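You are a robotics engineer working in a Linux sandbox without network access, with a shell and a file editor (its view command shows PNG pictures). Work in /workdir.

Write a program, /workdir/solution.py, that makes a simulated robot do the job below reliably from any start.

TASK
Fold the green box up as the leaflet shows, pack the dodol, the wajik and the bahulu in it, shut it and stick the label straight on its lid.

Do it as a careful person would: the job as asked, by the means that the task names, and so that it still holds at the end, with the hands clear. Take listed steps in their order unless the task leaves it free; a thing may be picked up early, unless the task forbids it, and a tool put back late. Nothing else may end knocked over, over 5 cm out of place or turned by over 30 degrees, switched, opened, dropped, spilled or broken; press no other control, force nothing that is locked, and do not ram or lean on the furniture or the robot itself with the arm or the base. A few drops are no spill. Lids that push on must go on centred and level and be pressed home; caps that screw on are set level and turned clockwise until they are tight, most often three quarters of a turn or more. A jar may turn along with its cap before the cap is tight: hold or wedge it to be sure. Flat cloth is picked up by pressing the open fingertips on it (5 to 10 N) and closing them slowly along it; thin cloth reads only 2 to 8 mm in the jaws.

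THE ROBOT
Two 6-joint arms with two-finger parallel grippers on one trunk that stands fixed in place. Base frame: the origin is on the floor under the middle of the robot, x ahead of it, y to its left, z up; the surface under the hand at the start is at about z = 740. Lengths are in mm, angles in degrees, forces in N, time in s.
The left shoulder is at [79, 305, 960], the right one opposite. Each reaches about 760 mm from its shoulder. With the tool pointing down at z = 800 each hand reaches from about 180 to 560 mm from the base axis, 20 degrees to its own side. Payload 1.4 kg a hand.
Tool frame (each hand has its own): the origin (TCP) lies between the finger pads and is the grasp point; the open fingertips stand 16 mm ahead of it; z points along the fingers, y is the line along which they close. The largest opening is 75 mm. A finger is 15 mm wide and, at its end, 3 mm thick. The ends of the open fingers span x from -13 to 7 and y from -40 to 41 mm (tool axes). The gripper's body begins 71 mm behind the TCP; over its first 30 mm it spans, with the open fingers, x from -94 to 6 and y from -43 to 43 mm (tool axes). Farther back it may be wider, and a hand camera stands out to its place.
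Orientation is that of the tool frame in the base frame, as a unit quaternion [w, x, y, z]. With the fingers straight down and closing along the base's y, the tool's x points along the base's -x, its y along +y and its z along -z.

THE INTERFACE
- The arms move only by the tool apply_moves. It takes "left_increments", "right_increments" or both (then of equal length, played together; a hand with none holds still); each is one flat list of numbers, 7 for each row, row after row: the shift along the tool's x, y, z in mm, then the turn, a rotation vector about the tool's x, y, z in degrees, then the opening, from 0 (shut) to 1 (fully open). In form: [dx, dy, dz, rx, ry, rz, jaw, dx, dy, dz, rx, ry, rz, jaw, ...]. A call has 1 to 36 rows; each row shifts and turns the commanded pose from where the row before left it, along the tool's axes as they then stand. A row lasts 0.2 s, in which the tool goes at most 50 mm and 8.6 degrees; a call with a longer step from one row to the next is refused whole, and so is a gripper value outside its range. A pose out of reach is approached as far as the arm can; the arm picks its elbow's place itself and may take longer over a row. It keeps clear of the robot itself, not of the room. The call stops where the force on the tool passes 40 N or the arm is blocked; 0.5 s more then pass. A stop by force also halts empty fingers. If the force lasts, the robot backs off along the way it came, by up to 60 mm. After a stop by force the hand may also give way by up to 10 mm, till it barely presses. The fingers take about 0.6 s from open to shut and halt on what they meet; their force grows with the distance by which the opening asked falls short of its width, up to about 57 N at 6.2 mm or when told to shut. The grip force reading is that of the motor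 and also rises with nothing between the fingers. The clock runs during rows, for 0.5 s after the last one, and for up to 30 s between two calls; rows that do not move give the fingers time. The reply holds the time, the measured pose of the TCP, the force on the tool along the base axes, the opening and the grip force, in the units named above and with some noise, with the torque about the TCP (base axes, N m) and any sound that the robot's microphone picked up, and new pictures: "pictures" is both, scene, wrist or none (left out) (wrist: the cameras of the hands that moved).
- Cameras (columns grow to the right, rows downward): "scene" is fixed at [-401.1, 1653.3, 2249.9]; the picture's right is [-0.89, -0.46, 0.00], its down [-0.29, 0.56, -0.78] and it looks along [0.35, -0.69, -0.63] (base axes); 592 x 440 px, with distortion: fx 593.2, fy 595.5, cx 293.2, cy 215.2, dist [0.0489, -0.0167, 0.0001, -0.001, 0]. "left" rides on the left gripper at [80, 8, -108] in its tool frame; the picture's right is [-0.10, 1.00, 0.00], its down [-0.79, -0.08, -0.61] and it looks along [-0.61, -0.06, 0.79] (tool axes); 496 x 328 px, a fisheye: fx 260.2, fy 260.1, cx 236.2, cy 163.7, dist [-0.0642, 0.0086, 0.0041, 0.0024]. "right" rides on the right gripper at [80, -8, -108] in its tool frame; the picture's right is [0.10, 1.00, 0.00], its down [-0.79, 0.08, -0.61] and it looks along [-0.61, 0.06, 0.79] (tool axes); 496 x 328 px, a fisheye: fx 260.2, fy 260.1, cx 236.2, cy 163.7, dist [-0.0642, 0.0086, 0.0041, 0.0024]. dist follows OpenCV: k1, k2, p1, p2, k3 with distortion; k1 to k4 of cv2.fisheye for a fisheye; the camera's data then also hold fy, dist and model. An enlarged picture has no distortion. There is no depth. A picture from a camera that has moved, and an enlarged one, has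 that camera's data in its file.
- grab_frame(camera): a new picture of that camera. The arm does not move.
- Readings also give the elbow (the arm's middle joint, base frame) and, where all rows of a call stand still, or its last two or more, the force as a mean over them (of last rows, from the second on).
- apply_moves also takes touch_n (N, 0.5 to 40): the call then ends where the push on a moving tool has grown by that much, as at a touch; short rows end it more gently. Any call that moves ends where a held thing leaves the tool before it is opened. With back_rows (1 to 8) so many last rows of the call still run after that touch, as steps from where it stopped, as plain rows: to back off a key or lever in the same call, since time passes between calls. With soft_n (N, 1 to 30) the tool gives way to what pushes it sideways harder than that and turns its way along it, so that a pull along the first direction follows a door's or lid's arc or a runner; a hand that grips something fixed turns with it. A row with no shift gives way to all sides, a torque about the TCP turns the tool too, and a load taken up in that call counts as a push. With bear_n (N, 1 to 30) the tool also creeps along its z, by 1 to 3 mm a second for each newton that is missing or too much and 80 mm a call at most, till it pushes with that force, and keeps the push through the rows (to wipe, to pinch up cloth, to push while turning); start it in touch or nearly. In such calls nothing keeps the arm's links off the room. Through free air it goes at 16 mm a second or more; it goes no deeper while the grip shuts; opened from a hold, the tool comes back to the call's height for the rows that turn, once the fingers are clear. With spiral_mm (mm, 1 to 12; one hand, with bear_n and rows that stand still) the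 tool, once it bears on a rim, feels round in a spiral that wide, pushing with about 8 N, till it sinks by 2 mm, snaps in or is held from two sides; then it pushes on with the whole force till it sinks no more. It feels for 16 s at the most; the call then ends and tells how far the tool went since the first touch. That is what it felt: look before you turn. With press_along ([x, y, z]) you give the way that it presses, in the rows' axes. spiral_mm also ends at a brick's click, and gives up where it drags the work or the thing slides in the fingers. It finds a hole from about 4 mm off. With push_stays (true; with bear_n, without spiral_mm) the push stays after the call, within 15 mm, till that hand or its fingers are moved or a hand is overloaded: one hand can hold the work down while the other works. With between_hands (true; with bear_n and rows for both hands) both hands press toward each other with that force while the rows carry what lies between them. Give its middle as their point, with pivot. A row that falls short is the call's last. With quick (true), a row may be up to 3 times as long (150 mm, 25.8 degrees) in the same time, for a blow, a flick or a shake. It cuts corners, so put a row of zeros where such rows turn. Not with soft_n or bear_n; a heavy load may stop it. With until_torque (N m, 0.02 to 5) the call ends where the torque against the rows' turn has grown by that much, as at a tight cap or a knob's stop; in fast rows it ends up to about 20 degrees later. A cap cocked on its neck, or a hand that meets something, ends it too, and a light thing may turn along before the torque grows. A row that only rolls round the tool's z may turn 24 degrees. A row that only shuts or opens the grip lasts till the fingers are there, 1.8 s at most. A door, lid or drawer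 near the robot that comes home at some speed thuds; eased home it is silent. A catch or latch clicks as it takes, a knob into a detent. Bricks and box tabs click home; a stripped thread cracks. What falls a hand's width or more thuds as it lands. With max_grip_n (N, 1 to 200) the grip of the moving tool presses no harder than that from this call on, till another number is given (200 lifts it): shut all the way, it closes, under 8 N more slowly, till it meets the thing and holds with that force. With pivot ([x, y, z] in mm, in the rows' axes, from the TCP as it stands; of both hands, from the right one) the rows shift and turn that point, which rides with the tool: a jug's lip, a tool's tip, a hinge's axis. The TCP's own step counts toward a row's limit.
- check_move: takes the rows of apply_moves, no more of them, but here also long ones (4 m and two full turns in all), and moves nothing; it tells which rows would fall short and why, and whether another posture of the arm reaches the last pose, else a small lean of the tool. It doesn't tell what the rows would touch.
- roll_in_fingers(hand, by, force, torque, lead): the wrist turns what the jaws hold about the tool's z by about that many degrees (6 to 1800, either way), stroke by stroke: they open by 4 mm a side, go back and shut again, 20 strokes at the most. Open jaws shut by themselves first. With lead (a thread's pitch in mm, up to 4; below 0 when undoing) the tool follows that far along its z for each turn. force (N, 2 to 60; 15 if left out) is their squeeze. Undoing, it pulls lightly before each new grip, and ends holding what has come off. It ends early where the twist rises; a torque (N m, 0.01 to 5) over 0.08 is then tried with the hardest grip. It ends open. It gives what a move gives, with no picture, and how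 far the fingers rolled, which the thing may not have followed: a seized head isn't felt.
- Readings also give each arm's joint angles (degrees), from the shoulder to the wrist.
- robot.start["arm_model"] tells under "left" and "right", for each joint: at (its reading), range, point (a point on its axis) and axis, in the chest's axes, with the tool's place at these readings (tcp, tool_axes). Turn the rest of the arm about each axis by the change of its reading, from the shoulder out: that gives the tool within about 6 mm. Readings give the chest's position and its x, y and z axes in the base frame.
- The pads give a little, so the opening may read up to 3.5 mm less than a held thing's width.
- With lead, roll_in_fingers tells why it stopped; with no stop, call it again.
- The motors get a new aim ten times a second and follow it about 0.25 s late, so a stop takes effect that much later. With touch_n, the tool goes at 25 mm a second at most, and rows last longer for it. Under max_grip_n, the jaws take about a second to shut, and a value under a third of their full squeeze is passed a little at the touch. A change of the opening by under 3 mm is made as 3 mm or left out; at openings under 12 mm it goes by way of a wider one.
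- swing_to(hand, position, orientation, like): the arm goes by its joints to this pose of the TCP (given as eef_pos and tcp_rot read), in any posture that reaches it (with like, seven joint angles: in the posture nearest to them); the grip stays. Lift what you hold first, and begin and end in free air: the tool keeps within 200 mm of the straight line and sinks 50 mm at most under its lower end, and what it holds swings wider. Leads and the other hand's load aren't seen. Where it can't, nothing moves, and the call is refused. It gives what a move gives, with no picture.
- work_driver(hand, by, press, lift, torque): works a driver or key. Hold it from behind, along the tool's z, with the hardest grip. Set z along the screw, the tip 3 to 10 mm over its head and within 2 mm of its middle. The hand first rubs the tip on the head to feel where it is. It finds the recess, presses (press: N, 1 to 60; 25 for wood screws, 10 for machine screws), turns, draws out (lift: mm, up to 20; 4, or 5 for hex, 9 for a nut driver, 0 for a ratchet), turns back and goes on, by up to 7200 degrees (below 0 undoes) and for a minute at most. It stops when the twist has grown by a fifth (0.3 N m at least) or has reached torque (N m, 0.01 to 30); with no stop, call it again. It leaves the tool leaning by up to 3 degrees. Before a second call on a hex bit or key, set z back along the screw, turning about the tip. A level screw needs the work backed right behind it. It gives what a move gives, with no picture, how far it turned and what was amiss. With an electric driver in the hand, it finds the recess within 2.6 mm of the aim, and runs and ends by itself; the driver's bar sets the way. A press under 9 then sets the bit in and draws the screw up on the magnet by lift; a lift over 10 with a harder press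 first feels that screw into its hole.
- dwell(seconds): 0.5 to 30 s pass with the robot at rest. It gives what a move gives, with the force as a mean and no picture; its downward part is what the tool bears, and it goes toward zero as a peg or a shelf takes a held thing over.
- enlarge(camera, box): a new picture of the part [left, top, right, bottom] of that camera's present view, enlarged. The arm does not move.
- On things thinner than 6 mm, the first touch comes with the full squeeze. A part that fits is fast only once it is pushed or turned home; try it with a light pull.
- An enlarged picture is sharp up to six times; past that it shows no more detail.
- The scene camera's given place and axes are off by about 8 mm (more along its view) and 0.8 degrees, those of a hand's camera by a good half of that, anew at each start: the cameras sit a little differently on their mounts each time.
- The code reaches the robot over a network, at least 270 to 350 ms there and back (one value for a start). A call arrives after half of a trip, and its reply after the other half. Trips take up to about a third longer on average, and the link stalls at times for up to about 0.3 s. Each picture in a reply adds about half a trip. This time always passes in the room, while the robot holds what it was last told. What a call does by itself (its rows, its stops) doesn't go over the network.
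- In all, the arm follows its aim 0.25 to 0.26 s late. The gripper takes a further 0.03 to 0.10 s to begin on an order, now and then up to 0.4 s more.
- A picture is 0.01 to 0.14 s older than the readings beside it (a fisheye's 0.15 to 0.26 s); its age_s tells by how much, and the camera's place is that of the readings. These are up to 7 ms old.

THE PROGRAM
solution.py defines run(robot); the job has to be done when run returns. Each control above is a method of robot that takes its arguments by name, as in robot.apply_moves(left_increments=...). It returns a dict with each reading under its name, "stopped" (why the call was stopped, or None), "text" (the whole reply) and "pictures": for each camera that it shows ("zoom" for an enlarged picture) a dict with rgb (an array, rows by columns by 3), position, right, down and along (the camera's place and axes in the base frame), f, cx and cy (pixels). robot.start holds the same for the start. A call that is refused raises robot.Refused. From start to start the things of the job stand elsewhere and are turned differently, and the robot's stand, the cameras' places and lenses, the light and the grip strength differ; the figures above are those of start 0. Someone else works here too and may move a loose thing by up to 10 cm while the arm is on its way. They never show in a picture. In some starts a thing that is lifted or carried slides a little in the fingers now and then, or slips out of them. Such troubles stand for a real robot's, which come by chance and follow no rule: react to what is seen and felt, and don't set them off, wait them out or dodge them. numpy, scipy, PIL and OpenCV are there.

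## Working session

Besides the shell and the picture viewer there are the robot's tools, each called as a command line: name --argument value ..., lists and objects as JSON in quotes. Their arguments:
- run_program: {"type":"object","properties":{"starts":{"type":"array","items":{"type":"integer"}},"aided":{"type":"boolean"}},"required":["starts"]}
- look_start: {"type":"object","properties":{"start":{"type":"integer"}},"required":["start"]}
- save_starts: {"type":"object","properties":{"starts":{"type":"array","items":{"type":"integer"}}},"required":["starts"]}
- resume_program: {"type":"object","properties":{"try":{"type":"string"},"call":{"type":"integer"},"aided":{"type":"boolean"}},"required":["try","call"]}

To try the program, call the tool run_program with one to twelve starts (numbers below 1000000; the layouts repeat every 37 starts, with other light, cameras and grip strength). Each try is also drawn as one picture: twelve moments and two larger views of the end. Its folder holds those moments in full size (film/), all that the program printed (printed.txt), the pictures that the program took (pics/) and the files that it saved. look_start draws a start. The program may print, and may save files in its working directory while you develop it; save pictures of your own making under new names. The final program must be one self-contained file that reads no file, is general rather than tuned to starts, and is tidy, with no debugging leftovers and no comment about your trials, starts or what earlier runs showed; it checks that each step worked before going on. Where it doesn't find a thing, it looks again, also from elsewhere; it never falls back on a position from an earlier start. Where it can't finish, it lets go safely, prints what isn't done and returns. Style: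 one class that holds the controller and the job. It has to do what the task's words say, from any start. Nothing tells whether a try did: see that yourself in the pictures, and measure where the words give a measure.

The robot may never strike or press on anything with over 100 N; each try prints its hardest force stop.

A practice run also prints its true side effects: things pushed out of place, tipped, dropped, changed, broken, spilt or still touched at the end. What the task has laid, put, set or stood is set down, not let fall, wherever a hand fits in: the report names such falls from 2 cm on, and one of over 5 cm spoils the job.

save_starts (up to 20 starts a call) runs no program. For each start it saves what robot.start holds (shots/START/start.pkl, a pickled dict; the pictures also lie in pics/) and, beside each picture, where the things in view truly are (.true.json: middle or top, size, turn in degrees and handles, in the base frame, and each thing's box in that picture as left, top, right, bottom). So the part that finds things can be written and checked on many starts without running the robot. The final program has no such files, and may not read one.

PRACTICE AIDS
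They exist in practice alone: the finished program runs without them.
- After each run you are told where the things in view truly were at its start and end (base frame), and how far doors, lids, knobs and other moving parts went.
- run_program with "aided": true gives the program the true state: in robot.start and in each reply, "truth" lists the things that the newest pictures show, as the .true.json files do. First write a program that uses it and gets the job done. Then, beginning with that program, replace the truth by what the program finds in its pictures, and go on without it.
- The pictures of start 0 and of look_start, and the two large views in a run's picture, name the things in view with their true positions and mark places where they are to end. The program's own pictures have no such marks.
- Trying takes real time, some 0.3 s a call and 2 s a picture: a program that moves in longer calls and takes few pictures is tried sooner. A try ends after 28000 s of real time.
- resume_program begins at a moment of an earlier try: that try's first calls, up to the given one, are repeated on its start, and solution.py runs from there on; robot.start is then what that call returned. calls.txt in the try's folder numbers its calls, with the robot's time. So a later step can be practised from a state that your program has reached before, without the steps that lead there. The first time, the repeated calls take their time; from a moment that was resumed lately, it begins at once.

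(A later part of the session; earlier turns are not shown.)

```bash
cd /workdir; cat sq.sh tl.sh; for s in 6 10 26 17 25; do echo "#### $s"; grep -n -A7 '=== bend tuck' runs/040_start$s/out.txt | cut -c1-330 | head -24; done
```

```text
#!/bin/bash
./sm.sh runs/$1/out.txt | sed -E 's/ !STOPPED[^!|]*held thing[^!|]*/ ~/g; s/ (lfe|lbe|rfe|rbe)=(8[0-9]|9[0-9])\((8[0-9]|9[0-9])\)//g; s/ [lr]t=-?[0-9]\(-?[0-9]\)//g; s/no step can be done with the box where it is/NOSTEP/g; s/\.//g; s/\[ /[/g; s/ \]/]/g' | cut -c1-${2:-170}
#!/bin/bash
# tl.sh run 'from-regex' n [width] : compact tail of a log
awk "/$2/{f=1} f" runs/$1/out.txt | grep -v '^steps' | sed -E 's/ +/ /g; s/ (lbe|lfe|rbe|rfe|low|row|liw|riw|lwt|rwt|fw|bw)=(8[5-9]|9[0-9]|10[0-9]|7[6-9]|8[0-4])\.[0-9]//g; s/ (lfe|lbe|rfe|rbe|li|ri|lt|rt)=[0-9]+\([0-9]+\)~[0-9.]+//g; s/ [0-9.]+s$//; s/\[ /[/g' | cut -c1-${4:-200} | head -$3
#### 6
387:=== bend tuck at -15 by left wing by right t=1449.2 cost -67 along [-4.7  2.2 -8.5] box [402.6 -21.9 -84.9] 
388-  look right [528] hits 139 0.92 misfit 1 place [402.4 -21.7 -84.8]  lfe=83(90)~1.6 lbe=84(90)~1.7 li=72(97)~3.2 rfe=84(90)~2.5 rbe=84(90)~2.5 rt=80(87)~3.0 ri=99(93)~3.3 0.2s
389-[531] over t=1467.9 | r tip[-11.5  74.7 165.1] err[-5.6 27.2 26.8] F[1.3 0.3 7.4] w33.4 g0 | l tip[-87.2  16.   99.6] err[ 0.9 -1.2 -2. ] F[-2.  -3.6  3.8] w2.0 g52 B407,-24,741,-89,0 fw=89.5 lbe=89.5 lfe=89.5 liw=97.4 llw=91.8 low=89.6 lwt=81.9 rlw=91.2 tf=44.8
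390-[536] leave t=1489.6 | r tip[ 20.6  25.5 244.4] err[-1.4 -0.5 -1.1] F[-0.3 -0.2 -0.7] w54.0 g0 | l tip[-82.7  14.7  97.8] err[ 5.3 -2.5 -3.7] F[ 0.3 -1.3  2.3] w2.0 g52 B386,-13,741,-105,0 bw=91.0 fw=89.5 lbe=89.5 lfe=89.5 liw=97.5 llw=106.4 low=89.6 lwt=81.8 l=0.8 tf=22.4
391-  look right [540] hits 222 0.85 misfit 0 place [ 378.3  -11.  -104.5] NEW tuck=22(22)~1.1 lfe=83(90)~2.5 lbe=84(90)~2.5 lw=86(90)~3.2 rfe=84(90)~2.5 rbe=84(90)~2.5 rt=80(87)~3.0 ri=99(93)~3.3 3.6s
392-steps 38 shut
393:=== bend tuck at -15 by left wing by left t=1495.8 cost -56 along [ 2.4  2.8 -9.3] box [ 378.3  -11.  -104.5] 
394-  look left [543] hits 172 0.83 misfit 4 place [ 378.3  -10.4 -104.4]  lfe=83(90)~2.5 lbe=84(90)~2.5 rfe=84(90)~2.5 rbe=84(90)~2.5 rt=80(86)~2.9 ri=99(93)~3.2 0.4s
395-SNAG the right hand has no free way
396-  look left [547] hits 134 0.74 misfit 0 place [ 375.8   -9.7 -104.7] NEW tuck=22(24)~12.0 lfe=83(90)~2.5 lbe=84(90)~2.5 rfe=84(90)~2.5 rbe=84(90)~2.5 rt=80(86)~2.5 ri=99(93)~2.7 1.4s
397-  look left [549] hits 156 0.71 misfit 71 place [ 373.8   -8.6 -103.5]  tuck=22(22)~2.0 lfe=83(90)~2.5 lbe=84(90)~2.5 rfe=84(90)~2.5 rbe=84(90)~2.5 rt=80(86)~2.8 ri=99(93)~3.1 0.9s
398-steps 39 shut
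399:=== bend tuck at -15 by right wing by left t=1521.6 cost -37 along [ 4.7  2.7 -8.4] box [ 373.8   -8.6 -103.5] 
400-  look left [551] hits 152 0.80 misfit 48 place [ 371.5   -8.4 -101.7]  lfe=83(90)~2.5 lbe=84(90)~2.5 rfe=84(90)~2.5 rbe=84(90)~2.5 rt=80(86)~2.9 ri=99(93)~3.3 0.2s
401-[554] over t=1542.9 | l tip[-13.1  66.7 165.5] err[ 5.5 24.7 26.8] F[-1.8  0.2  7.1] w33.4 g0 | r tip[82.  12.1 99.8] err[-4.3  1.1 -1.8] F[ 0.4 -1.4  2.4] w2.0 g52 B375,-7,741,-99,0 bw=91.0 llw=89.8 l=1.3 rbe=89.5 rfe=89.5 riw=92.8 rlw=94.0 row=89.6 rwt=86.5 tf=45.7
402-[559] leave t=1564.6 | l tip[-46.   13.8 243.5] err[ 0.2 -0.4 -1. ] F[0.3 2.3 0. ] w55.0 g0 | r tip[78.2  9.8 97.2] err[-8.2 -1.2 -4.3] F[ 0.8 -1.8  3.6] w2.1 g52 B358,-12,741,-87,0 bw=91.2 fw=89.5 l=4.5 rbe=89.5 rfe=89.5 riw=92.9 rlw=105.2 row=89.6 rwt=86.5 tf=23.2
403-  look left [562] hits 153 0.79 misfit 1 place [349.7  -8.5 -86.4] NEW tuck=23(23)~2.1 lfe=83(90)~2.5 lbe=84(90)~2.5 rfe=84(90)~2.5 rbe=84(90)~2.5 rt=80(86)~3.0 ri=99(93)~3.3 2.8s
404-steps 40 shut
405-=== slide by front by right t=1567.6 cost -25 along [  0.   0. -10.] box [349.7  -8.5 -86.4] to [369.7  -8.5 -86.4]
406-  look right [565] hits 79 0.58 misfit 1 place [348.4  -8.8 -86.3]  lfe=83(90)~2.5 lbe=84(90)~2.5 rfe=84(90)~2.5 rbe=84(90)~2.5 rt=80(86)~3.0 ri=99(93)~3.3 2.6s
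--
417:=== bend tuck at -15 by left wing by left t=1605.9 cost -60 along [ 2.4  2.7 -9.3] box [377.   -0.1 -93.4] 
418-  look left [578] hits 131 0.81 misfit 2 place [376.7  -1.  -93.9]  lfe=83(90)~2.5 lbe=84(90)~2.5 rfe=84(90)~2.5 rbe=84(90)~2.5 rt=80(86)~2.8 ri=99(93)~3.1 0.1s
419-SNAG the right hand has no free way
#### 10
548:=== bend tuck at -15 by left wing by left t=2076.6 cost -64 along [ 2.4  2.2 -9.4] box [424.3 118.  -87.2] 
549-  look left [727] hits 161 0.86 misfit 2 place [424.9 117.9 -87.5]  lfe=84(90)~2.5 lbe=84(90)~2.5 rfe=84(90)~2.0 0.1s
550-[730] over t=2105.5 | l tip[-12.9  67.  187.6] err[ 5.1 26.9 25.8] F[0.2 0.5 7.6] w47.2 g0 | r tip[-85.9  20.6 107. ] err[ 0.9  0.  -1.4] F[ 2.2 -2.3  2.7] w2.1 g54 B422,120,741,-95,0 bw=89.6 fw=90.2 lbe=89.5 lfe=89.5 liw=101.0 llw=96.6 low=89.7 lwt=78.2 l=-1.2 tf=39.7
551-[735] leave t=2127.1 | l tip[-33.   39.1 264.8] err[-0.6 -0.5 -0. ] F[ 0.3 -0.3 -1.8] w50.4 g0 | r tip[-86.3  19.2 106.3] err[ 0.5 -1.4 -2. ] F[ 2.2 -1.9  3. ] w2.1 g54 B405,136,741,-108,0 bw=90.1 fw=90.2 lbe=89.5 lfe=89.5 liw=101.0 llw=109.0 low=89.7 lwt=78.2 l=-0.9 tf=17.0
552-  look left [738] hits 92 0.62 misfit 0 place [ 398.7  142.4 -106.4] NEW lid=3(-0)~3.4 tuck=60(17)~3.3 lfe=84(90)~2.5 lbe=84(90)~2.5 rfe=84(90)~2.5 1.0s
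553-  look left [740] hits 169 0.73 misfit 1 place [ 398.7  142.  -106.8]  lid=3(-0)~3.0 tuck=17(17)~2.5 lfe=84(90)~2.5 lbe=84(90)~2.5 rfe=84(90)~2.5 0.2s
554-steps 46 shut
555:=== bend tuck at -15 by right wing by left t=2134.4 cost -72 along [ 0.   2.7 -9.6] box [ 398.7  142.  -106.8] 
556-  look left [742] hits 103 0.95 misfit 0 place [ 398.9  142.3 -106.8]  lid=3(-0)~2.5 lfe=84(90)~2.5 lbe=84(90)~2.5 rfe=84(90)~2.5 0.2s
557-[745] over t=2153.9 | l tip[  0.7  69.8 186.8] err[ 1.3 32.4 26.8] F[-0.7  0.6  8.4] w47.2 g0 | r tip[90.5 18.5 99. ] err[ 3.1  0.1 -1.9] F[ 0.  -0.8  2.1] w2.1 g54 B406,136,741,-107,0 bw=90.1 fw=90.2 rbe=89.5 rfe=89.5 riw=99.1 rlw=89.9 row=89.6 rwt=80.2 tf=40.6
558-[750] leave t=2175.5 | l tip[ -3.   33.8 265.3] err[-2.4  1.   0.5] F[-0.6 -0.2 -1.5] w50.4 g0 | r tip[88.6 15.5 98.1] err[ 1.2 -2.9 -2.8] F[0.5 0.4 2.6] w2.1 g54 B394,136,741,-101,0 bw=90.9 fw=90.2 rbe=89.5 rfe=89.5 riw=99.1 rlw=95.8 row=89.6 rwt=80.1 tf=17.2
559-  look left [753] hits 118 0.78 misfit 0 place [ 387.   142.1 -100.4] NEW lid=5(0)~2.3 tuck=33(17)~1.6 lfe=84(90)~2.5 lbe=84(90)~2.5 rfe=84(90)~2.5 1.5s
560-  look left [756] hits 306 0.81 misfit 0 place [ 387.2  141.4 -100.2]  back=88(91)~1.4 lid=4(0)~2.3 tuck=18(17)~1.7 lfe=84(90)~2.5 lbe=84(90)~2.5 rfe=84(90)~2.5 0.3s
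561-steps 47 shut
562-SHUT FAILED Over()
#### 26
467:=== bend tuck at -15 by right wing by left t=1859.4 cost -67 along [ 4.7  2.  -8.6] box [459.   94.7 -90.6] 
468-  look left [676] hits 188 0.83 misfit 4 place [459.9  95.4 -90.6]  lt=79(73)~3.0 li=81(106)~3.1 rfe=82(90)~1.8 rbe=81(90)~2.4 0.9s
469-[679] over t=1876.7 | l tip[  4.9  60.4 194.4] err[ 0.4 20.  30.8] F[-2.7  0.7  8.2] w47.5 g0 | r tip[ 90.5  19.2 100.3] err[ 0.5  0.6 -2.3] F[ 0.2 -1.2  2.1] w2.1 g52 B465,97,741,-89,0 bw=89.9 llw=90.9 l=-1.3 rbe=89.5 rfe=89.5 riw=99.1 rlw=86.8 row=89.6 rwt=80.2 tf=58.7
470-[684] leave t=1898.0 | l tip[-26.2  41.3 260. ] err[-2.5 -0.2 -1.5] F[-0.1 -0.8 -1.8] w50.5 g0 | r tip[89.1 18.  98.9] err[-0.9 -0.5 -3.7] F[ 1.3 -1.2  3.1] w2.1 g52 B463,98,741,-88,0 bw=90.2 fw=90.5 rbe=89.5 rfe=89.5 riw=99.1 rlw=88.1 row=89.6 rwt=80.1 tf=73.3
471-  look left [687] hits 115 0.81 misfit 1 place [457.8  97.  -88.2] NEW tuck=71(73)~2.3 lt=79(73)~3.0 li=81(106)~3.1 rfe=82(90)~2.5 rbe=81(90)~2.5 1.0s
472-steps 48 shut
473-=== slide by front by left t=1901.0 cost -18 along [  0.   0. -10.] box [457.8  97.  -88.2] to [437.9  96.7 -64.2]
474-  look left [690] hits 123 0.77 misfit 2 place [459.   97.9 -87.8]  lt=79(73)~3.0 li=81(106)~3.1 rfe=82(90)~2.5 rbe=81(90)~2.5 0.2s
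#### 17
404:=== bend tuck at -15 by left wing by left t=1704.0 cost -59 along [ 4.7  2.2 -8.5] box [ 414.2   23.  -100.4] 
405-  look left [567] hits 199 0.86 misfit 2 place [ 415.4   23.3 -100.4]  lfe=82(90)~2.5 lbe=83(90)~2.5 rfe=83(90)~2.5 rbe=83(90)~2.1 0.1s
406-[571] over t=1733.2 | l tip[-17.6  48.6 173.9] err[ 1.4 10.8 10.7] F[-1.9  1.4  5.7] w47.5 g0 | r tip[-86.3  15.   95.8] err[ 3.  -1.3 -6.4] F[1.2 0.3 2. ] w1.9 g55 B424,25,741,-101,0 bw=89.9 fw=89.9 lbe=89.5 lfe=89.5 liw=99.6 llw=87.2 low=89.6 lwt=79.6 l=-1.0 tf=104.4
407-[576] leave t=1754.6 | l tip[-46.   37.9 258.4] err[ 1.1  1.6 -2.8] F[-0.5  0.1 -1.2] w51.3 g0 | r tip[-86.5  14.8  95.6] err[ 2.8 -1.6 -6.5] F[ 0.8 -1.2  2.8] w1.9 g56 B423,25,741,-101,0 bw=89.9 fw=89.9 lbe=89.5 lfe=89.5 liw=99.6 llw=87.4 low=89.6 lwt=79.6 l=-0.6 tf=71.4
408-  look left [579] hits 144 0.80 misfit 0 place [ 412.4   25.7 -100.9] NEW tuck=70(71)~1.9 lfe=82(90)~2.5 lbe=83(90)~2.5 rfe=83(90)~2.5 rbe=83(90)~2.5 0.8s
409-steps 49 shut
410-=== slide by front by right t=1757.6 cost -25 along [-2.9  0.  -9.6] box [ 412.4   25.7 -100.9] to [452.6  84.7 -60.9]
411-  look right [582] hits 208 0.65 misfit 2 place [ 412.7   24.6 -101.2]  lfe=82(90)~2.5 lbe=83(90)~2.5 rfe=83(90)~2.5 rbe=83(90)~2.5 1.4s
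#### 25
406:=== bend tuck at 15 by right wing by right t=1693.7 cost -71 along [ 0.  -3.  -9.6] box [ 346.2 -104.   118.7] 
407-  look right [607] hits 168 0.83 misfit 3 place [ 347.1 -104.4  118.7]  lfe=84(90)~1.4 lbe=84(90)~1.3 lt=81(87)~3.0 li=98(92)~3.3 rfe=84(90)~2.5 rbe=83(90)~2.5 0.2s
408-[610] over t=1717.9 | r tip[ 23.8  41.4 148.6] err[ 0.7  3.8 -0.6] F[0.6 0.6 4.3] w48.0 g0 | l tip[ 89.8  14.7 101.7] err[ 0.6 -0.1 -3.7] F[-0.5 -0.7  0.5] w2.0 g51 B362,-95,741,120,0 bw=89.8 llw=89.8 l=-0.8 rbe=89.5 rfe=89.5 riw=98.2 rlw=86.5 row=89.6 rwt=81.1 tf=114.4
409-[615] leave t=1739.2 | r tip[ 21.6  69.6 251.6] err[-1.4 -0.3  0.8] F[-0.5 -0.7 -0.8] w50.9 g0 | l tip[ 89.5  14.9 101.6] err[ 0.4  0.1 -3.8] F[-0.3 -1.   1.3] w2.0 g51 B361,-96,741,119,0 bw=89.7 fw=90.6 l=-0.7 rbe=89.5 rfe=89.5 riw=98.2 rlw=85.7 row=89.6 rwt=81.1 tf=66.3
410-  look right [620] hits 235 0.68 misfit 2 place [ 348.3 -106.9  118.2] NEW tuck=65(66)~1.0 lfe=84(90)~2.5 lbe=84(90)~2.5 lt=81(87)~3.0 li=98(92)~3.3 rfe=84(90)~2.3 rbe=83(90)~2.5 1.6s
411-steps 46 shut
412-SNAG no step can be done with the box where it is
413-  look left [626] hits 250 0.72 misfit 4 place [ 345.9 -107.6  117.5] NEW lfe=84(90)~2.5 lbe=84(90)~2.5 lt=81(87)~2.9 li=98(92)~3.3 rfe=84(90)~1.2 rbe=84(90)~1.1 2.0s
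```

```bash
cd /workdir; grep -h 'SOUND' runs/040_start*/out.txt | sort | uniq -c; grep -h TABS runs/040_start*/out.txt | awk '{print $5}' | sort | uniq -c; ls runs/040_start17 | head -30; cat runs/040_start17/printed.txt | tail -20
```

```text
     15    SOUND heard click, click
      6 0
     15 2
calls.txt
ck0_call40.pkl
ck10_call132.pkl
ck11_call139.pkl
ck12_call154.pkl
ck13_call159.pkl
ck14_call162.pkl
ck15_call171.pkl
ck16_call176.pkl
ck17_call179.pkl
ck18_call182.pkl
ck19_call195.pkl
ck1_call40.pkl
ck20_call202.pkl
ck21_call213.pkl
ck22_call224.pkl
ck23_call231.pkl
ck24_call241.pkl
ck25_call254.pkl
ck26_call266.pkl
ck27_call277.pkl
ck28_call292.pkl
ck29_call325.pkl
ck2_call50.pkl
ck30_call334.pkl
ck31_call343.pkl
ck32_call348.pkl
ck33_call354.pkl
ck34_call370.pkl
ck35_call377.pkl
```

```bash
cd /workdir; cat feas.py; cat ed.py; cat dry.py; cat dr.sh; python3 -c "
import pickle
s=pickle.load(open('shots/0/start.pkl','rb'))
print(s['arm_model']['left']['range'])"
```

```text
"""feas.py state 'step expr' [quick]: where a step can be done"""
import sys, builtins; args = sys.argv[1:]; sys.argv = sys.argv[:1]
exec(open('/workdir/dry.py').read().split("if __name__")[0]); P = builtins.print
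exec(''.join(l for l in open('/workdir/sim/tr.py') if l.startswith('pre')))
def state(p, angles):
    for name, v in angles.items():
        name = name.replace('_', ' ')
        for m in [name] if name in p.angles else ['left ' + name, 'right ' + name]: p.angles[m] = v
def fmap(p, step, xs=(300, 380, 460), ys=(0, 120), yaws=range(-180, 180, 30)):
    t = time.time(); P(step.title, 'free variants', {h: int((step.gaps[h] > 0).sum()) for h in HANDS}, 'of', len(step.goals), 'best gap %.0f' % step.gaps['left'].max(), 'holders', len(p.holders(step).goals) if step.held else '')
    P('   x    y ', *['%4d' % w for w in yaws])
    for x in xs:
        for y in ys:
            row = []
            for w in yaws:
                j = p.arrange(step, planar(x, y, w)); row.append('%s%3d' % (j.hand[0], j.cost) if j else '   -' if any(p.variants(step, h, planar(x, y, w), 0, 12) for h in HANDS) else '   .')
            P('%4d %4d ' % (x, y), *row)
    P('cpu %.0f' % (time.time() - t))
if __name__ == '__main__':
    p = load(9); p.obstacles = {}; state(p, eval(args[0]))
    for e in args[1:]: fmap(p, eval(e))
def edit(f,*pairs):
    f='/workdir/'+(f if '/' in f else 'src/'+f); s=open(f).read()
    for a,b in pairs:
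        if isinstance(a,tuple):
            i=s.index(a[0]); j=s.index(a[1],i) if a[1] else len(s); s=s[:i]+b+s[j:]
        else:
            assert a in s,(f,a); s=s.replace(a,b)
    open(f,'w').write(s)
import glob, pickle, sys, time, os, json, re, traceback
os.environ['OPENBLAS_NUM_THREADS']='1'
exec(''.join(open(f).read() for f in sorted(glob.glob('/workdir/src/[0-8]*.py'))))
np.set_printoptions(precision=0, suppress=True, linewidth=200)
EDGE={9:144,22:224,21:189,8:193,19:223}
class Dry(Packer):
    """Kinematics only."""
    def send(s, orders, **o): s.clock += .2*max(map(len,orders.values()))+.9
    def wait(s, t): s.clock += t
    def joints(s, h): return s.arms[h].q if hasattr(s.arms[h],'q') else Packer.joints(s,h)
    def width(s, h): return 9 if vars(s).get('rolling') and s.arms[h].jaw < 1 and s.arms[h].effort[2] > -3 else 46 if s.arms[h].load else max(s.arms[h].jaw, 2)
    def settle(s,*a,**k): s.clock += 1.5
    def adjust(s): pass
    def anchor(s, h): pass
    def press_tabs(s, job): s.clicks = 2; s.clock += 45
    def roll(s, job): s.rolling = True; Packer.roll(s, job); s.rolling = False
    def shoot(s, h): s.clock += .6; return SimpleNamespace(hand=h,q=s.arms[h].q,found={k:v[1] for k,v in s.things.items()})
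    def look(s,*a,**k): return None
    def slipped(s,*a): return 0*Z
    def seek(s, name): s.clock += 5; return
    def seek_label(s): s.clock += 5
    def await_jaws(s, h): s.clock += 1
    def view_inside(s): s.clock += 5
    def persist(s, lack, f, n):
        if 'dodol' in lack or 'not shut' in lack: pickle.dump(s.__dict__|dict(get_bearings=None), open(f'/workdir/sim/out/dry{s.n}_{lack.split()[1]}.pkl','wb'))
        if lack.split()[1] == STOP: raise Snag('stop')
        if s.skip and s.skip not in lack: return
        s.skip=None; Packer.persist(s, lack, f, n)
    def label_on_lid(s, m): return shift(m) if s.log[-1].startswith('lay') else None
    def begin(s, job):
        t=job.step.title
        s.log.append('>%d,%d,%d'%tuple(np.r_[job.way[-1,:2,3],heading(job.way[-1])]) if hasattr(job,'way') else re.sub(r' from.*','',t).replace('left ','l').replace('right ','r').replace('lever ','L').replace('fold ','F').replace('push ','P').replace(' the ','').replace(' ','').replace('wing','w').replace('inner','i').replace('front','f').replace('back','b').replace('ear','e').replace('tuck','t'))
        Packer.begin(s, job); s.ok=True
    def nudge(s, job):
        Packer.nudge(s, job); s.log.append('nudge')
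    def recover(s, e):
        if sum(x[0]=='!' for x in s.log)>6: raise RuntimeError('stuck')
        os.environ.get('TB') and traceback.print_exc()
        s.log.append('!'+str(e).split()[-1]); s.ok=False; Packer.recover(s,e)
    def inspect(s, h, after, *more):
        s.clock += 3
        if s.ok:
            s.angles.update(after)
            if s.log[-1]=='liftlid': s.angles['tuck']=28
            if any('outer' in k and v>85 for k,v in after.items()): s.angles.update({k:90 for k in s.angles if 'ear' in k and k.split()[0] in list(after)[0]},front=88,back=87)
            if len(s.log)>1 and s.log[-1]=='makeroom':
                for k,v in s.packed.items(): s.packed[k]=planar(np.sign(v[0,3])*54,3,0,3)
            if 'ear' not in s.log[-1] and s.log[-1][0] in '>F': s.box_places.append(s.box_places[-1]+s.random.normal(0,1,3)*(6,6,2))
        s.ok=False
def load(n, seed=0):
    st=pickle.load(open(f'/workdir/shots/{n}/start.pkl','rb')); p=Dry(SimpleNamespace(start=st)); p.log=[]; p.clock=95; p.ok=False; p.random=np.random.default_rng(seed)
    T={t['name']:t for f in glob.glob(f'/workdir/shots/{n}/pics/*.true.json') for t in json.load(open(f))['things']}
    p.box_places=[np.r_[T['green box']['centre'][:2],T['green box']['yaw']]]
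    for i,k in enumerate(SWEETS): t=T.get(k,dict(centre=[300+110*i,480],yaw=40*i)); p.note(k,planar(*t['centre'][:2],t['yaw']))
    t=T.get('label',dict(centre=[400,-380],yaw=-90)); L=planar(*t['centre'][:2],t['yaw']); p.note('label',L@shift(0,0,75)); p.note('feeder',L@shift(0,44,0))
    floor=carry(p.box,np.c_[p.panels['floor'].outline,np.zeros(4)])[:,0].min()
    p.table_edge=EDGE.get(n,min(floor-25,260,min(v[1][0,3] for v in p.things.values())-60))
    p.note_leaflet()
    p.get_bearings=lambda:None; p.T=T; p.n=n; p.skip=None
    return p
def again(n, stage):
    p=Dry.__new__(Dry); p.__dict__.update(pickle.load(open(f'/workdir/sim/out/dry{n}_{stage}.pkl','rb'))); p.get_bearings=lambda:None; p.skip=stage; p.log=[]; p.clock=0; p.note_leaflet(); [vars(a).setdefault('adrift',False) for a in p.arms.values()]; return p
FROM, STOP = (sys.argv[2:]+['-','-'])[:2]
def print(*a, **k): p.log.append(' '.join(map(str,a))) if 'again' not in a[0] else 0
if __name__=='__main__':
  for n in eval(sys.argv[1]):
    p=load(n%37,n) if FROM=='-' else again(n,FROM); t=time.time(); b=p.box_places[0]
    try: p.work()
    except RuntimeError: p.log.append(str({k:round(v) for k,v in p.angles.items() if v})+str(p.box_places[-1]))
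    except Exception: p.log.append(traceback.format_exc()[-400:])
    sys.stdout.write(f"{n} {b} edge {p.table_edge:.0f} | {len(p.log)} steps {sum(x[0]=='>' for x in p.log)} slides {p.clock:.0f}s cpu {time.time()-t:.0f} | {re.sub(r'(( [^ ]+){1,4}?)\1{2,}',r'\1 ...',' '+' '.join(p.log))}\n"); sys.stdout.flush()
#!/bin/bash
# dr.sh "starts" from stop
cd /workdir; python3 -c "print(*$1,sep='\n')" | xargs -P2 -I{} timeout ${T:-240} python3 dry.py "[{}]" $2 $3 > v/dry.txt 2>&1; sort -n v/dry.txt
[[-148.0, 173.0], [-88.0, 118.0], [0.0, 0.0], [2.0, 175.0], [-88.0, 88.0], [2.0, 178.0], [-118.0, 118.0]]
```

```bash
cd /workdir; cat > /tmp/e.py <<'EOF'
from ed import edit
edit('50_pack.py',
('''    def shut_step(self, heel, bent):''', '''    def tuck_step(self, peak):
        """A hand pinches the tuck of the upright lid and turns it over, pressing the box to the table through the lid."""
        rests = {name: self.angles[name] for name in ("lid", "tuck")}
        start, lid = max(rests["tuck"], 0), max(rests["lid"] - 5, 0)
        ways, grip, costs = self.pinch_ways("tuck", (0, 30, -30, 56, -56), (0, 20, -20, 38, -38, 50, -50, 60, -60, 70, -70), start, 28)
        rest = self.set_by(start, peak, FLAP_TIME)

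        def at(a):
            return self.linked("tuck", grip, {"lid": lid, "tuck": a}, rests, PINCH_PRESS)

        step = self.step("fold the tuck", self.fold, costs + (TUCK_PEAK - peak) / 2, ("tuck", "lid"), above=ways[:1], pinch=ways[1:],
                         over=[at(a) for a in np.linspace(start, peak, 9)[1:]], back=[at(a) for a in np.linspace(peak, rest + 8, 4)[1:]],
                         leave=self.letting_go("tuck", grip, {"lid": lid, "tuck": rest + 8}))
        step.seconds, step.after, step.disturbs = FLAP_TIME, {"tuck": rest}, ["lid"]
        return step

    def shut_step(self, heel, bent):'''))
EOF
PYTHONPATH=. python3 /tmp/e.py; grep '^pre' sim/tr.py; python3 feas.py 'dict(pre8,wing=90,tuck=5,lid=0)' 'p.tuck_step(112)' 'p.tuck_step(100)' 'p.squeeze_step("tuck","left wing",0,112)' 'p.squeeze_step("left wing","tuck",0,150)' 'p.squeeze_step("right wing","tuck",0,150)'
```

```text
pre2 = dict(front=82); pre3 = dict(pre2, tuck=22); pre4 = dict(pre3, back=63, tuck=21); pre5 = dict(pre4, back=85); pre6 = dict(pre5, front_ear=70, back_ear=70)
pre6b = dict(pre6, inner=38, top=8); pre7 = dict(pre6, outer=90, top=90, inner=90, front=88, back=88, front_ear=90, back_ear=90); pre8 = dict(pre7, wing=86); pre9 = dict(pre8, tuck=88)
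fold the tuck free variants {'left': 41, 'right': 41} of 110 best gap 16 holders 
   x    y  -180 -150 -120  -90  -60  -30    0   30   60   90  120  150
 300    0     .    .    .    .    .    .    .    .    .    .    .    .
 300  120     .    .    .    .    .    .    .    .    .    .    .    .
 380    0     .    .    .    .    .    .    .    .    .    .    .    .
 380  120     .    .    .    .    .    .    .    .    .    .    .    .
 460    0     .    .    .    .    .    .    .    .    .    .    .    .
 460  120     .    . r -2    .    .    .    .    .    .    .    .    .
cpu 1
fold the tuck free variants {'left': 48, 'right': 48} of 110 best gap 36 holders 
   x    y  -180 -150 -120  -90  -60  -30    0   30   60   90  120  150
 300    0     .    .    .    .    .    .    .    .    .    .    .    .
 300  120     .    .    .    .    .    .    .    . r  0    .    .    .
 380    0     .    .    .    .    .    .    .    .    .    .    .    .
 380  120     .    .    .    .    .    .    .    . r -5    .    .    .
 460    0     . r  0    .    .    . l  0    .    . r  0    . l  0    .
 460  120     . r -4 r -4    .    .    .    . r -4 r -4    .    .    .
cpu 1
bend tuck at 0 by left wing free variants {'left': 50, 'right': 50} of 50 best gap 59 holders 18
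   x    y  -180 -150 -120  -90  -60  -30    0   30   60   90  120  150
 300    0  r-74 r-66    -    -    -    -    - l-80 l-77    -    - r-82
 300  120  r-83    -    -    -    -    -    - l-74    -    -    -    -
 380    0  r-73 r-73    -    .    -    - l-74 l-80 l-60    -    -    -
 380  120  r-72 r-69    -    .    - l-72 l-75 l-85    -    -    -    -
 460    0  r-73 r-69    .    .    . l-66 l-70 l-77    -    -    -    -
 460  120     - r-53    .    .    . l-66 l-74 l-85    -    -    -    -
cpu 4
bend left wing at 0 by tuck free variants {'left': 5, 'right': 5} of 10 best gap 26 holders 108
   x    y  -180 -150 -120  -90  -60  -30    0   30   60   90  120  150
 300    0     .    . l-55 l-62    .    .    .    .    .    . r-67    .
 300  120     .    .    . l-64    .    .    .    .    .    . r-67    .
 380    0     .    .    . l-64    .    .    .    .    . r-60 r-50    .
 380  120     .    .    . l-61    .    .    .    .    .    . r-66    .
 460    0     .    .    . l-61    .    .    .    -    . r-63    .    .
 460  120     .    .    .    -    .    .    .    -    .    .    .    .
cpu 1
bend right wing at 0 by tuck free variants {'left': 5, 'right': 5} of 10 best gap 26 holders 108
   x    y  -180 -150 -120  -90  -60  -30    0   30   60   90  120  150
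 300    0     .    .    . r-62 r-55    .    .    . l-67    .    .    .
 300  120     .    .    .    . r-66    .    .    . l-49 l-65    .    .
 380    0     .    .    . r-64    .    .    .    . l-50 l-60    .    .
 380  120     .    -    .    .    .    .    .    .    . l-64    .    .
 460    0     .    .    . r-61    .    .    .    .    . l-63    .    -
 460  120     .    -    .    .    .    .    .    .    . l-61    .    .
cpu 1
```

```bash
cd /workdir; sed -i 's/(0, 30, -30, 56, -56), (0, 20, -20, 38, -38, 50, -50, 60, -60, 70, -70), start, 28)/(0, 30, -30, 52, -52, 66, -66), (0, 20, -20, 38, -38, 48, -48, 56, -56, 64, -64, 72, -72, 80, -80), start, 26)/' src/50_pack.py; cat > /tmp/f.py <<'EOF'
import sys; sys.argv=sys.argv[:1]
exec(open('/workdir/feas.py').read().split("if __name__ == '__main__'")[0])
p = load(9); p.obstacles = {}; state(p, dict(pre8,wing=90,tuck=5,lid=0))
for pk in (112,102,92):
    s=p.tuck_step(pk); fmap(p,s,(380,430,480),(0,70,140),range(-180,180,15))
EOF
python3 /tmp/f.py
```

```text
fold the tuck free variants {'left': 56, 'right': 56} of 210 best gap 15 holders 
   x    y  -180 -165 -150 -135 -120 -105  -90  -75  -60  -45  -30  -15    0   15   30   45   60   75   90  105  120  135  150  165
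 380    0     .    .    .    .    .    .    .    .    .    .    .    .    .    .    .    .    .    .    .    .    .    .    .    .
 380   70     .    .    .    .    .    .    .    .    .    .    .    .    .    .    .    .    .    .    .    .    .    .    .    .
 380  140     .    .    .    .    .    .    .    .    .    .    .    .    .    .    .    .    .    .    .    .    .    .    .    .
 430    0     .    .    .    .    .    .    .    .    .    .    .    .    .    .    .    .    .    .    .    .    .    .    .    .
 430   70     .    .    .    .    .    .    .    .    .    .    .    .    .    .    .    .    .    .    .    .    .    .    .    .
 430  140     .    .    . r -1    .    .    .    .    .    .    .    .    .    .    . r -3    .    .    .    .    .    .    .    .
 480    0     .    .    .    .    .    .    .    .    .    .    .    .    .    .    .    .    .    .    .    .    .    .    .    .
 480   70     .    .    .    .    .    .    .    .    .    .    .    .    .    .    . r -1    .    .    .    .    .    .    .    .
 480  140     .    .    . r -2 r -6 r -3    .    .    .    .    .    .    .    . r -6 r -3    .    .    .    .    .    .    .    .
cpu 3
fold the tuck free variants {'left': 64, 'right': 64} of 210 best gap 32 holders 
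   x    y  -180 -165 -150 -135 -120 -105  -90  -75  -60  -45  -30  -15    0   15   30   45   60   75   90  105  120  135  150  165
 380    0     .    .    .    .    .    .    .    .    .    .    .    .    .    .    .    .    .    .    .    .    .    .    .    .
 380   70     .    .    .    .    .    .    .    .    .    .    .    .    .    .    . r -1    .    .    .    .    .    .    .    .
 380  140     .    .    .    .    .    .    .    .    .    .    .    .    .    . r  0 r -4 r -5 r -4    .    .    .    .    .    .
 430    0     .    .    .    .    .    .    .    .    .    .    .    .    .    .    .    .    .    .    .    .    .    .    .    .
 430   70     . r  0 r -2 r -2    .    .    .    .    .    .    .    .    .    .    . r -2 r -2 r  0    .    .    .    .    .    .
 430  140     .    . r -4 r -6 r -6 r -2 r  0    .    .    .    .    .    . r  0 r -4 r -6 r -6 r -4    .    .    .    .    .    .
 480    0     . r -1 r  0    .    .    .    .    .    .    . l  0 l -1    .    .    . r  0 r -1    .    .    . l -1 l  0    .    .
 480   70     . r -3 r -6 r -7 r -1 r  3    .    .    .    .    .    .    . r  0 r -6 r -6 r -4 r  1    .    .    .    .    .    .
 480  140     .    . r -4 r -7 r -6 r  0    .    .    .    .    .    .    . r  4 r -5 r -7 r -5 r  8    .    .    .    .    .    .
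cpu 3
fold the tuck free variants {'left': 66, 'right': 66} of 210 best gap 49 holders 
   x    y  -180 -165 -150 -135 -120 -105  -90  -75  -60  -45  -30  -15    0   15   30   45   60   75   90  105  120  135  150  165
 380    0     . r  5 r  0 r -2 r  9    .    .    . l  9 l -3 l  0 l  5    . r -2 r -7 r -4 r -1 r  0    . l  0 l -1 l -4 l -7 l -2
 380   70     . r  6 r  4 r -4    .    .    .    . l  0 l -3 l -3 l  3 l  6 r  5 r -6 r -4 r -2 r -1 r  6    . l  2 l  0 l -2 l -7
 380  140     .    . r 12    .    . r  8 r  2 r  4    . l -4 l  2 l  2    . r  0 r -3 r -4 r -4 r -1 r  0    .    . l  4 l  0 l -3
 430    0  l  3 r -1 r -4 r -4 r -4 r  2    . l  2 l -4 l -4 l -4 l -1 r  3 r -4 r -4 r -4 r -1 r  2    . l  2 l -1 l -4 l -4 l -4
 430   70  l  0 r  0 r -2 r -4 r -4 r -2 r  4    . l -2 l -7 l -4 l -1 l  0 r -2 r -4 r -4 r -2 r  0    .    . l  0 l -2 l -4 l -8
 430  140  l -4 r  7 r -1 r -2 r -2 r -2 r  0    .    . l -5 l -2 l -2 l  1 r  0 r -2 r -4 r -2 r  0    .    . l  6 l  1 l -3 l -3
 480    0  l  0 r -1 r -4 r -6 r -4 r  2 l  6 l  2 l -4 l -6 l -4 l -1 r  0 r -4 r -4 r -2 r -1 r  4    . l  4 l -1 l -2 l -4 l -4
 480   70  l -1 r -1 r -2 r -4 r -4 r  0 r  4    . l  0 l -6 l -4 l -2 l  0 r -2 r -4 r -4 r -1 r  0    .    . l  0 l -2 l -4 l -7
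 480  140  l -3 l  2 r -1 r -3 r -2 r -1    .    . l  3 l -2 l -4 l -4 l -1 r  0 r -2 r -2 r -2 r  5    .    . l  6 l -1 l -3 l -4
cpu 4
```

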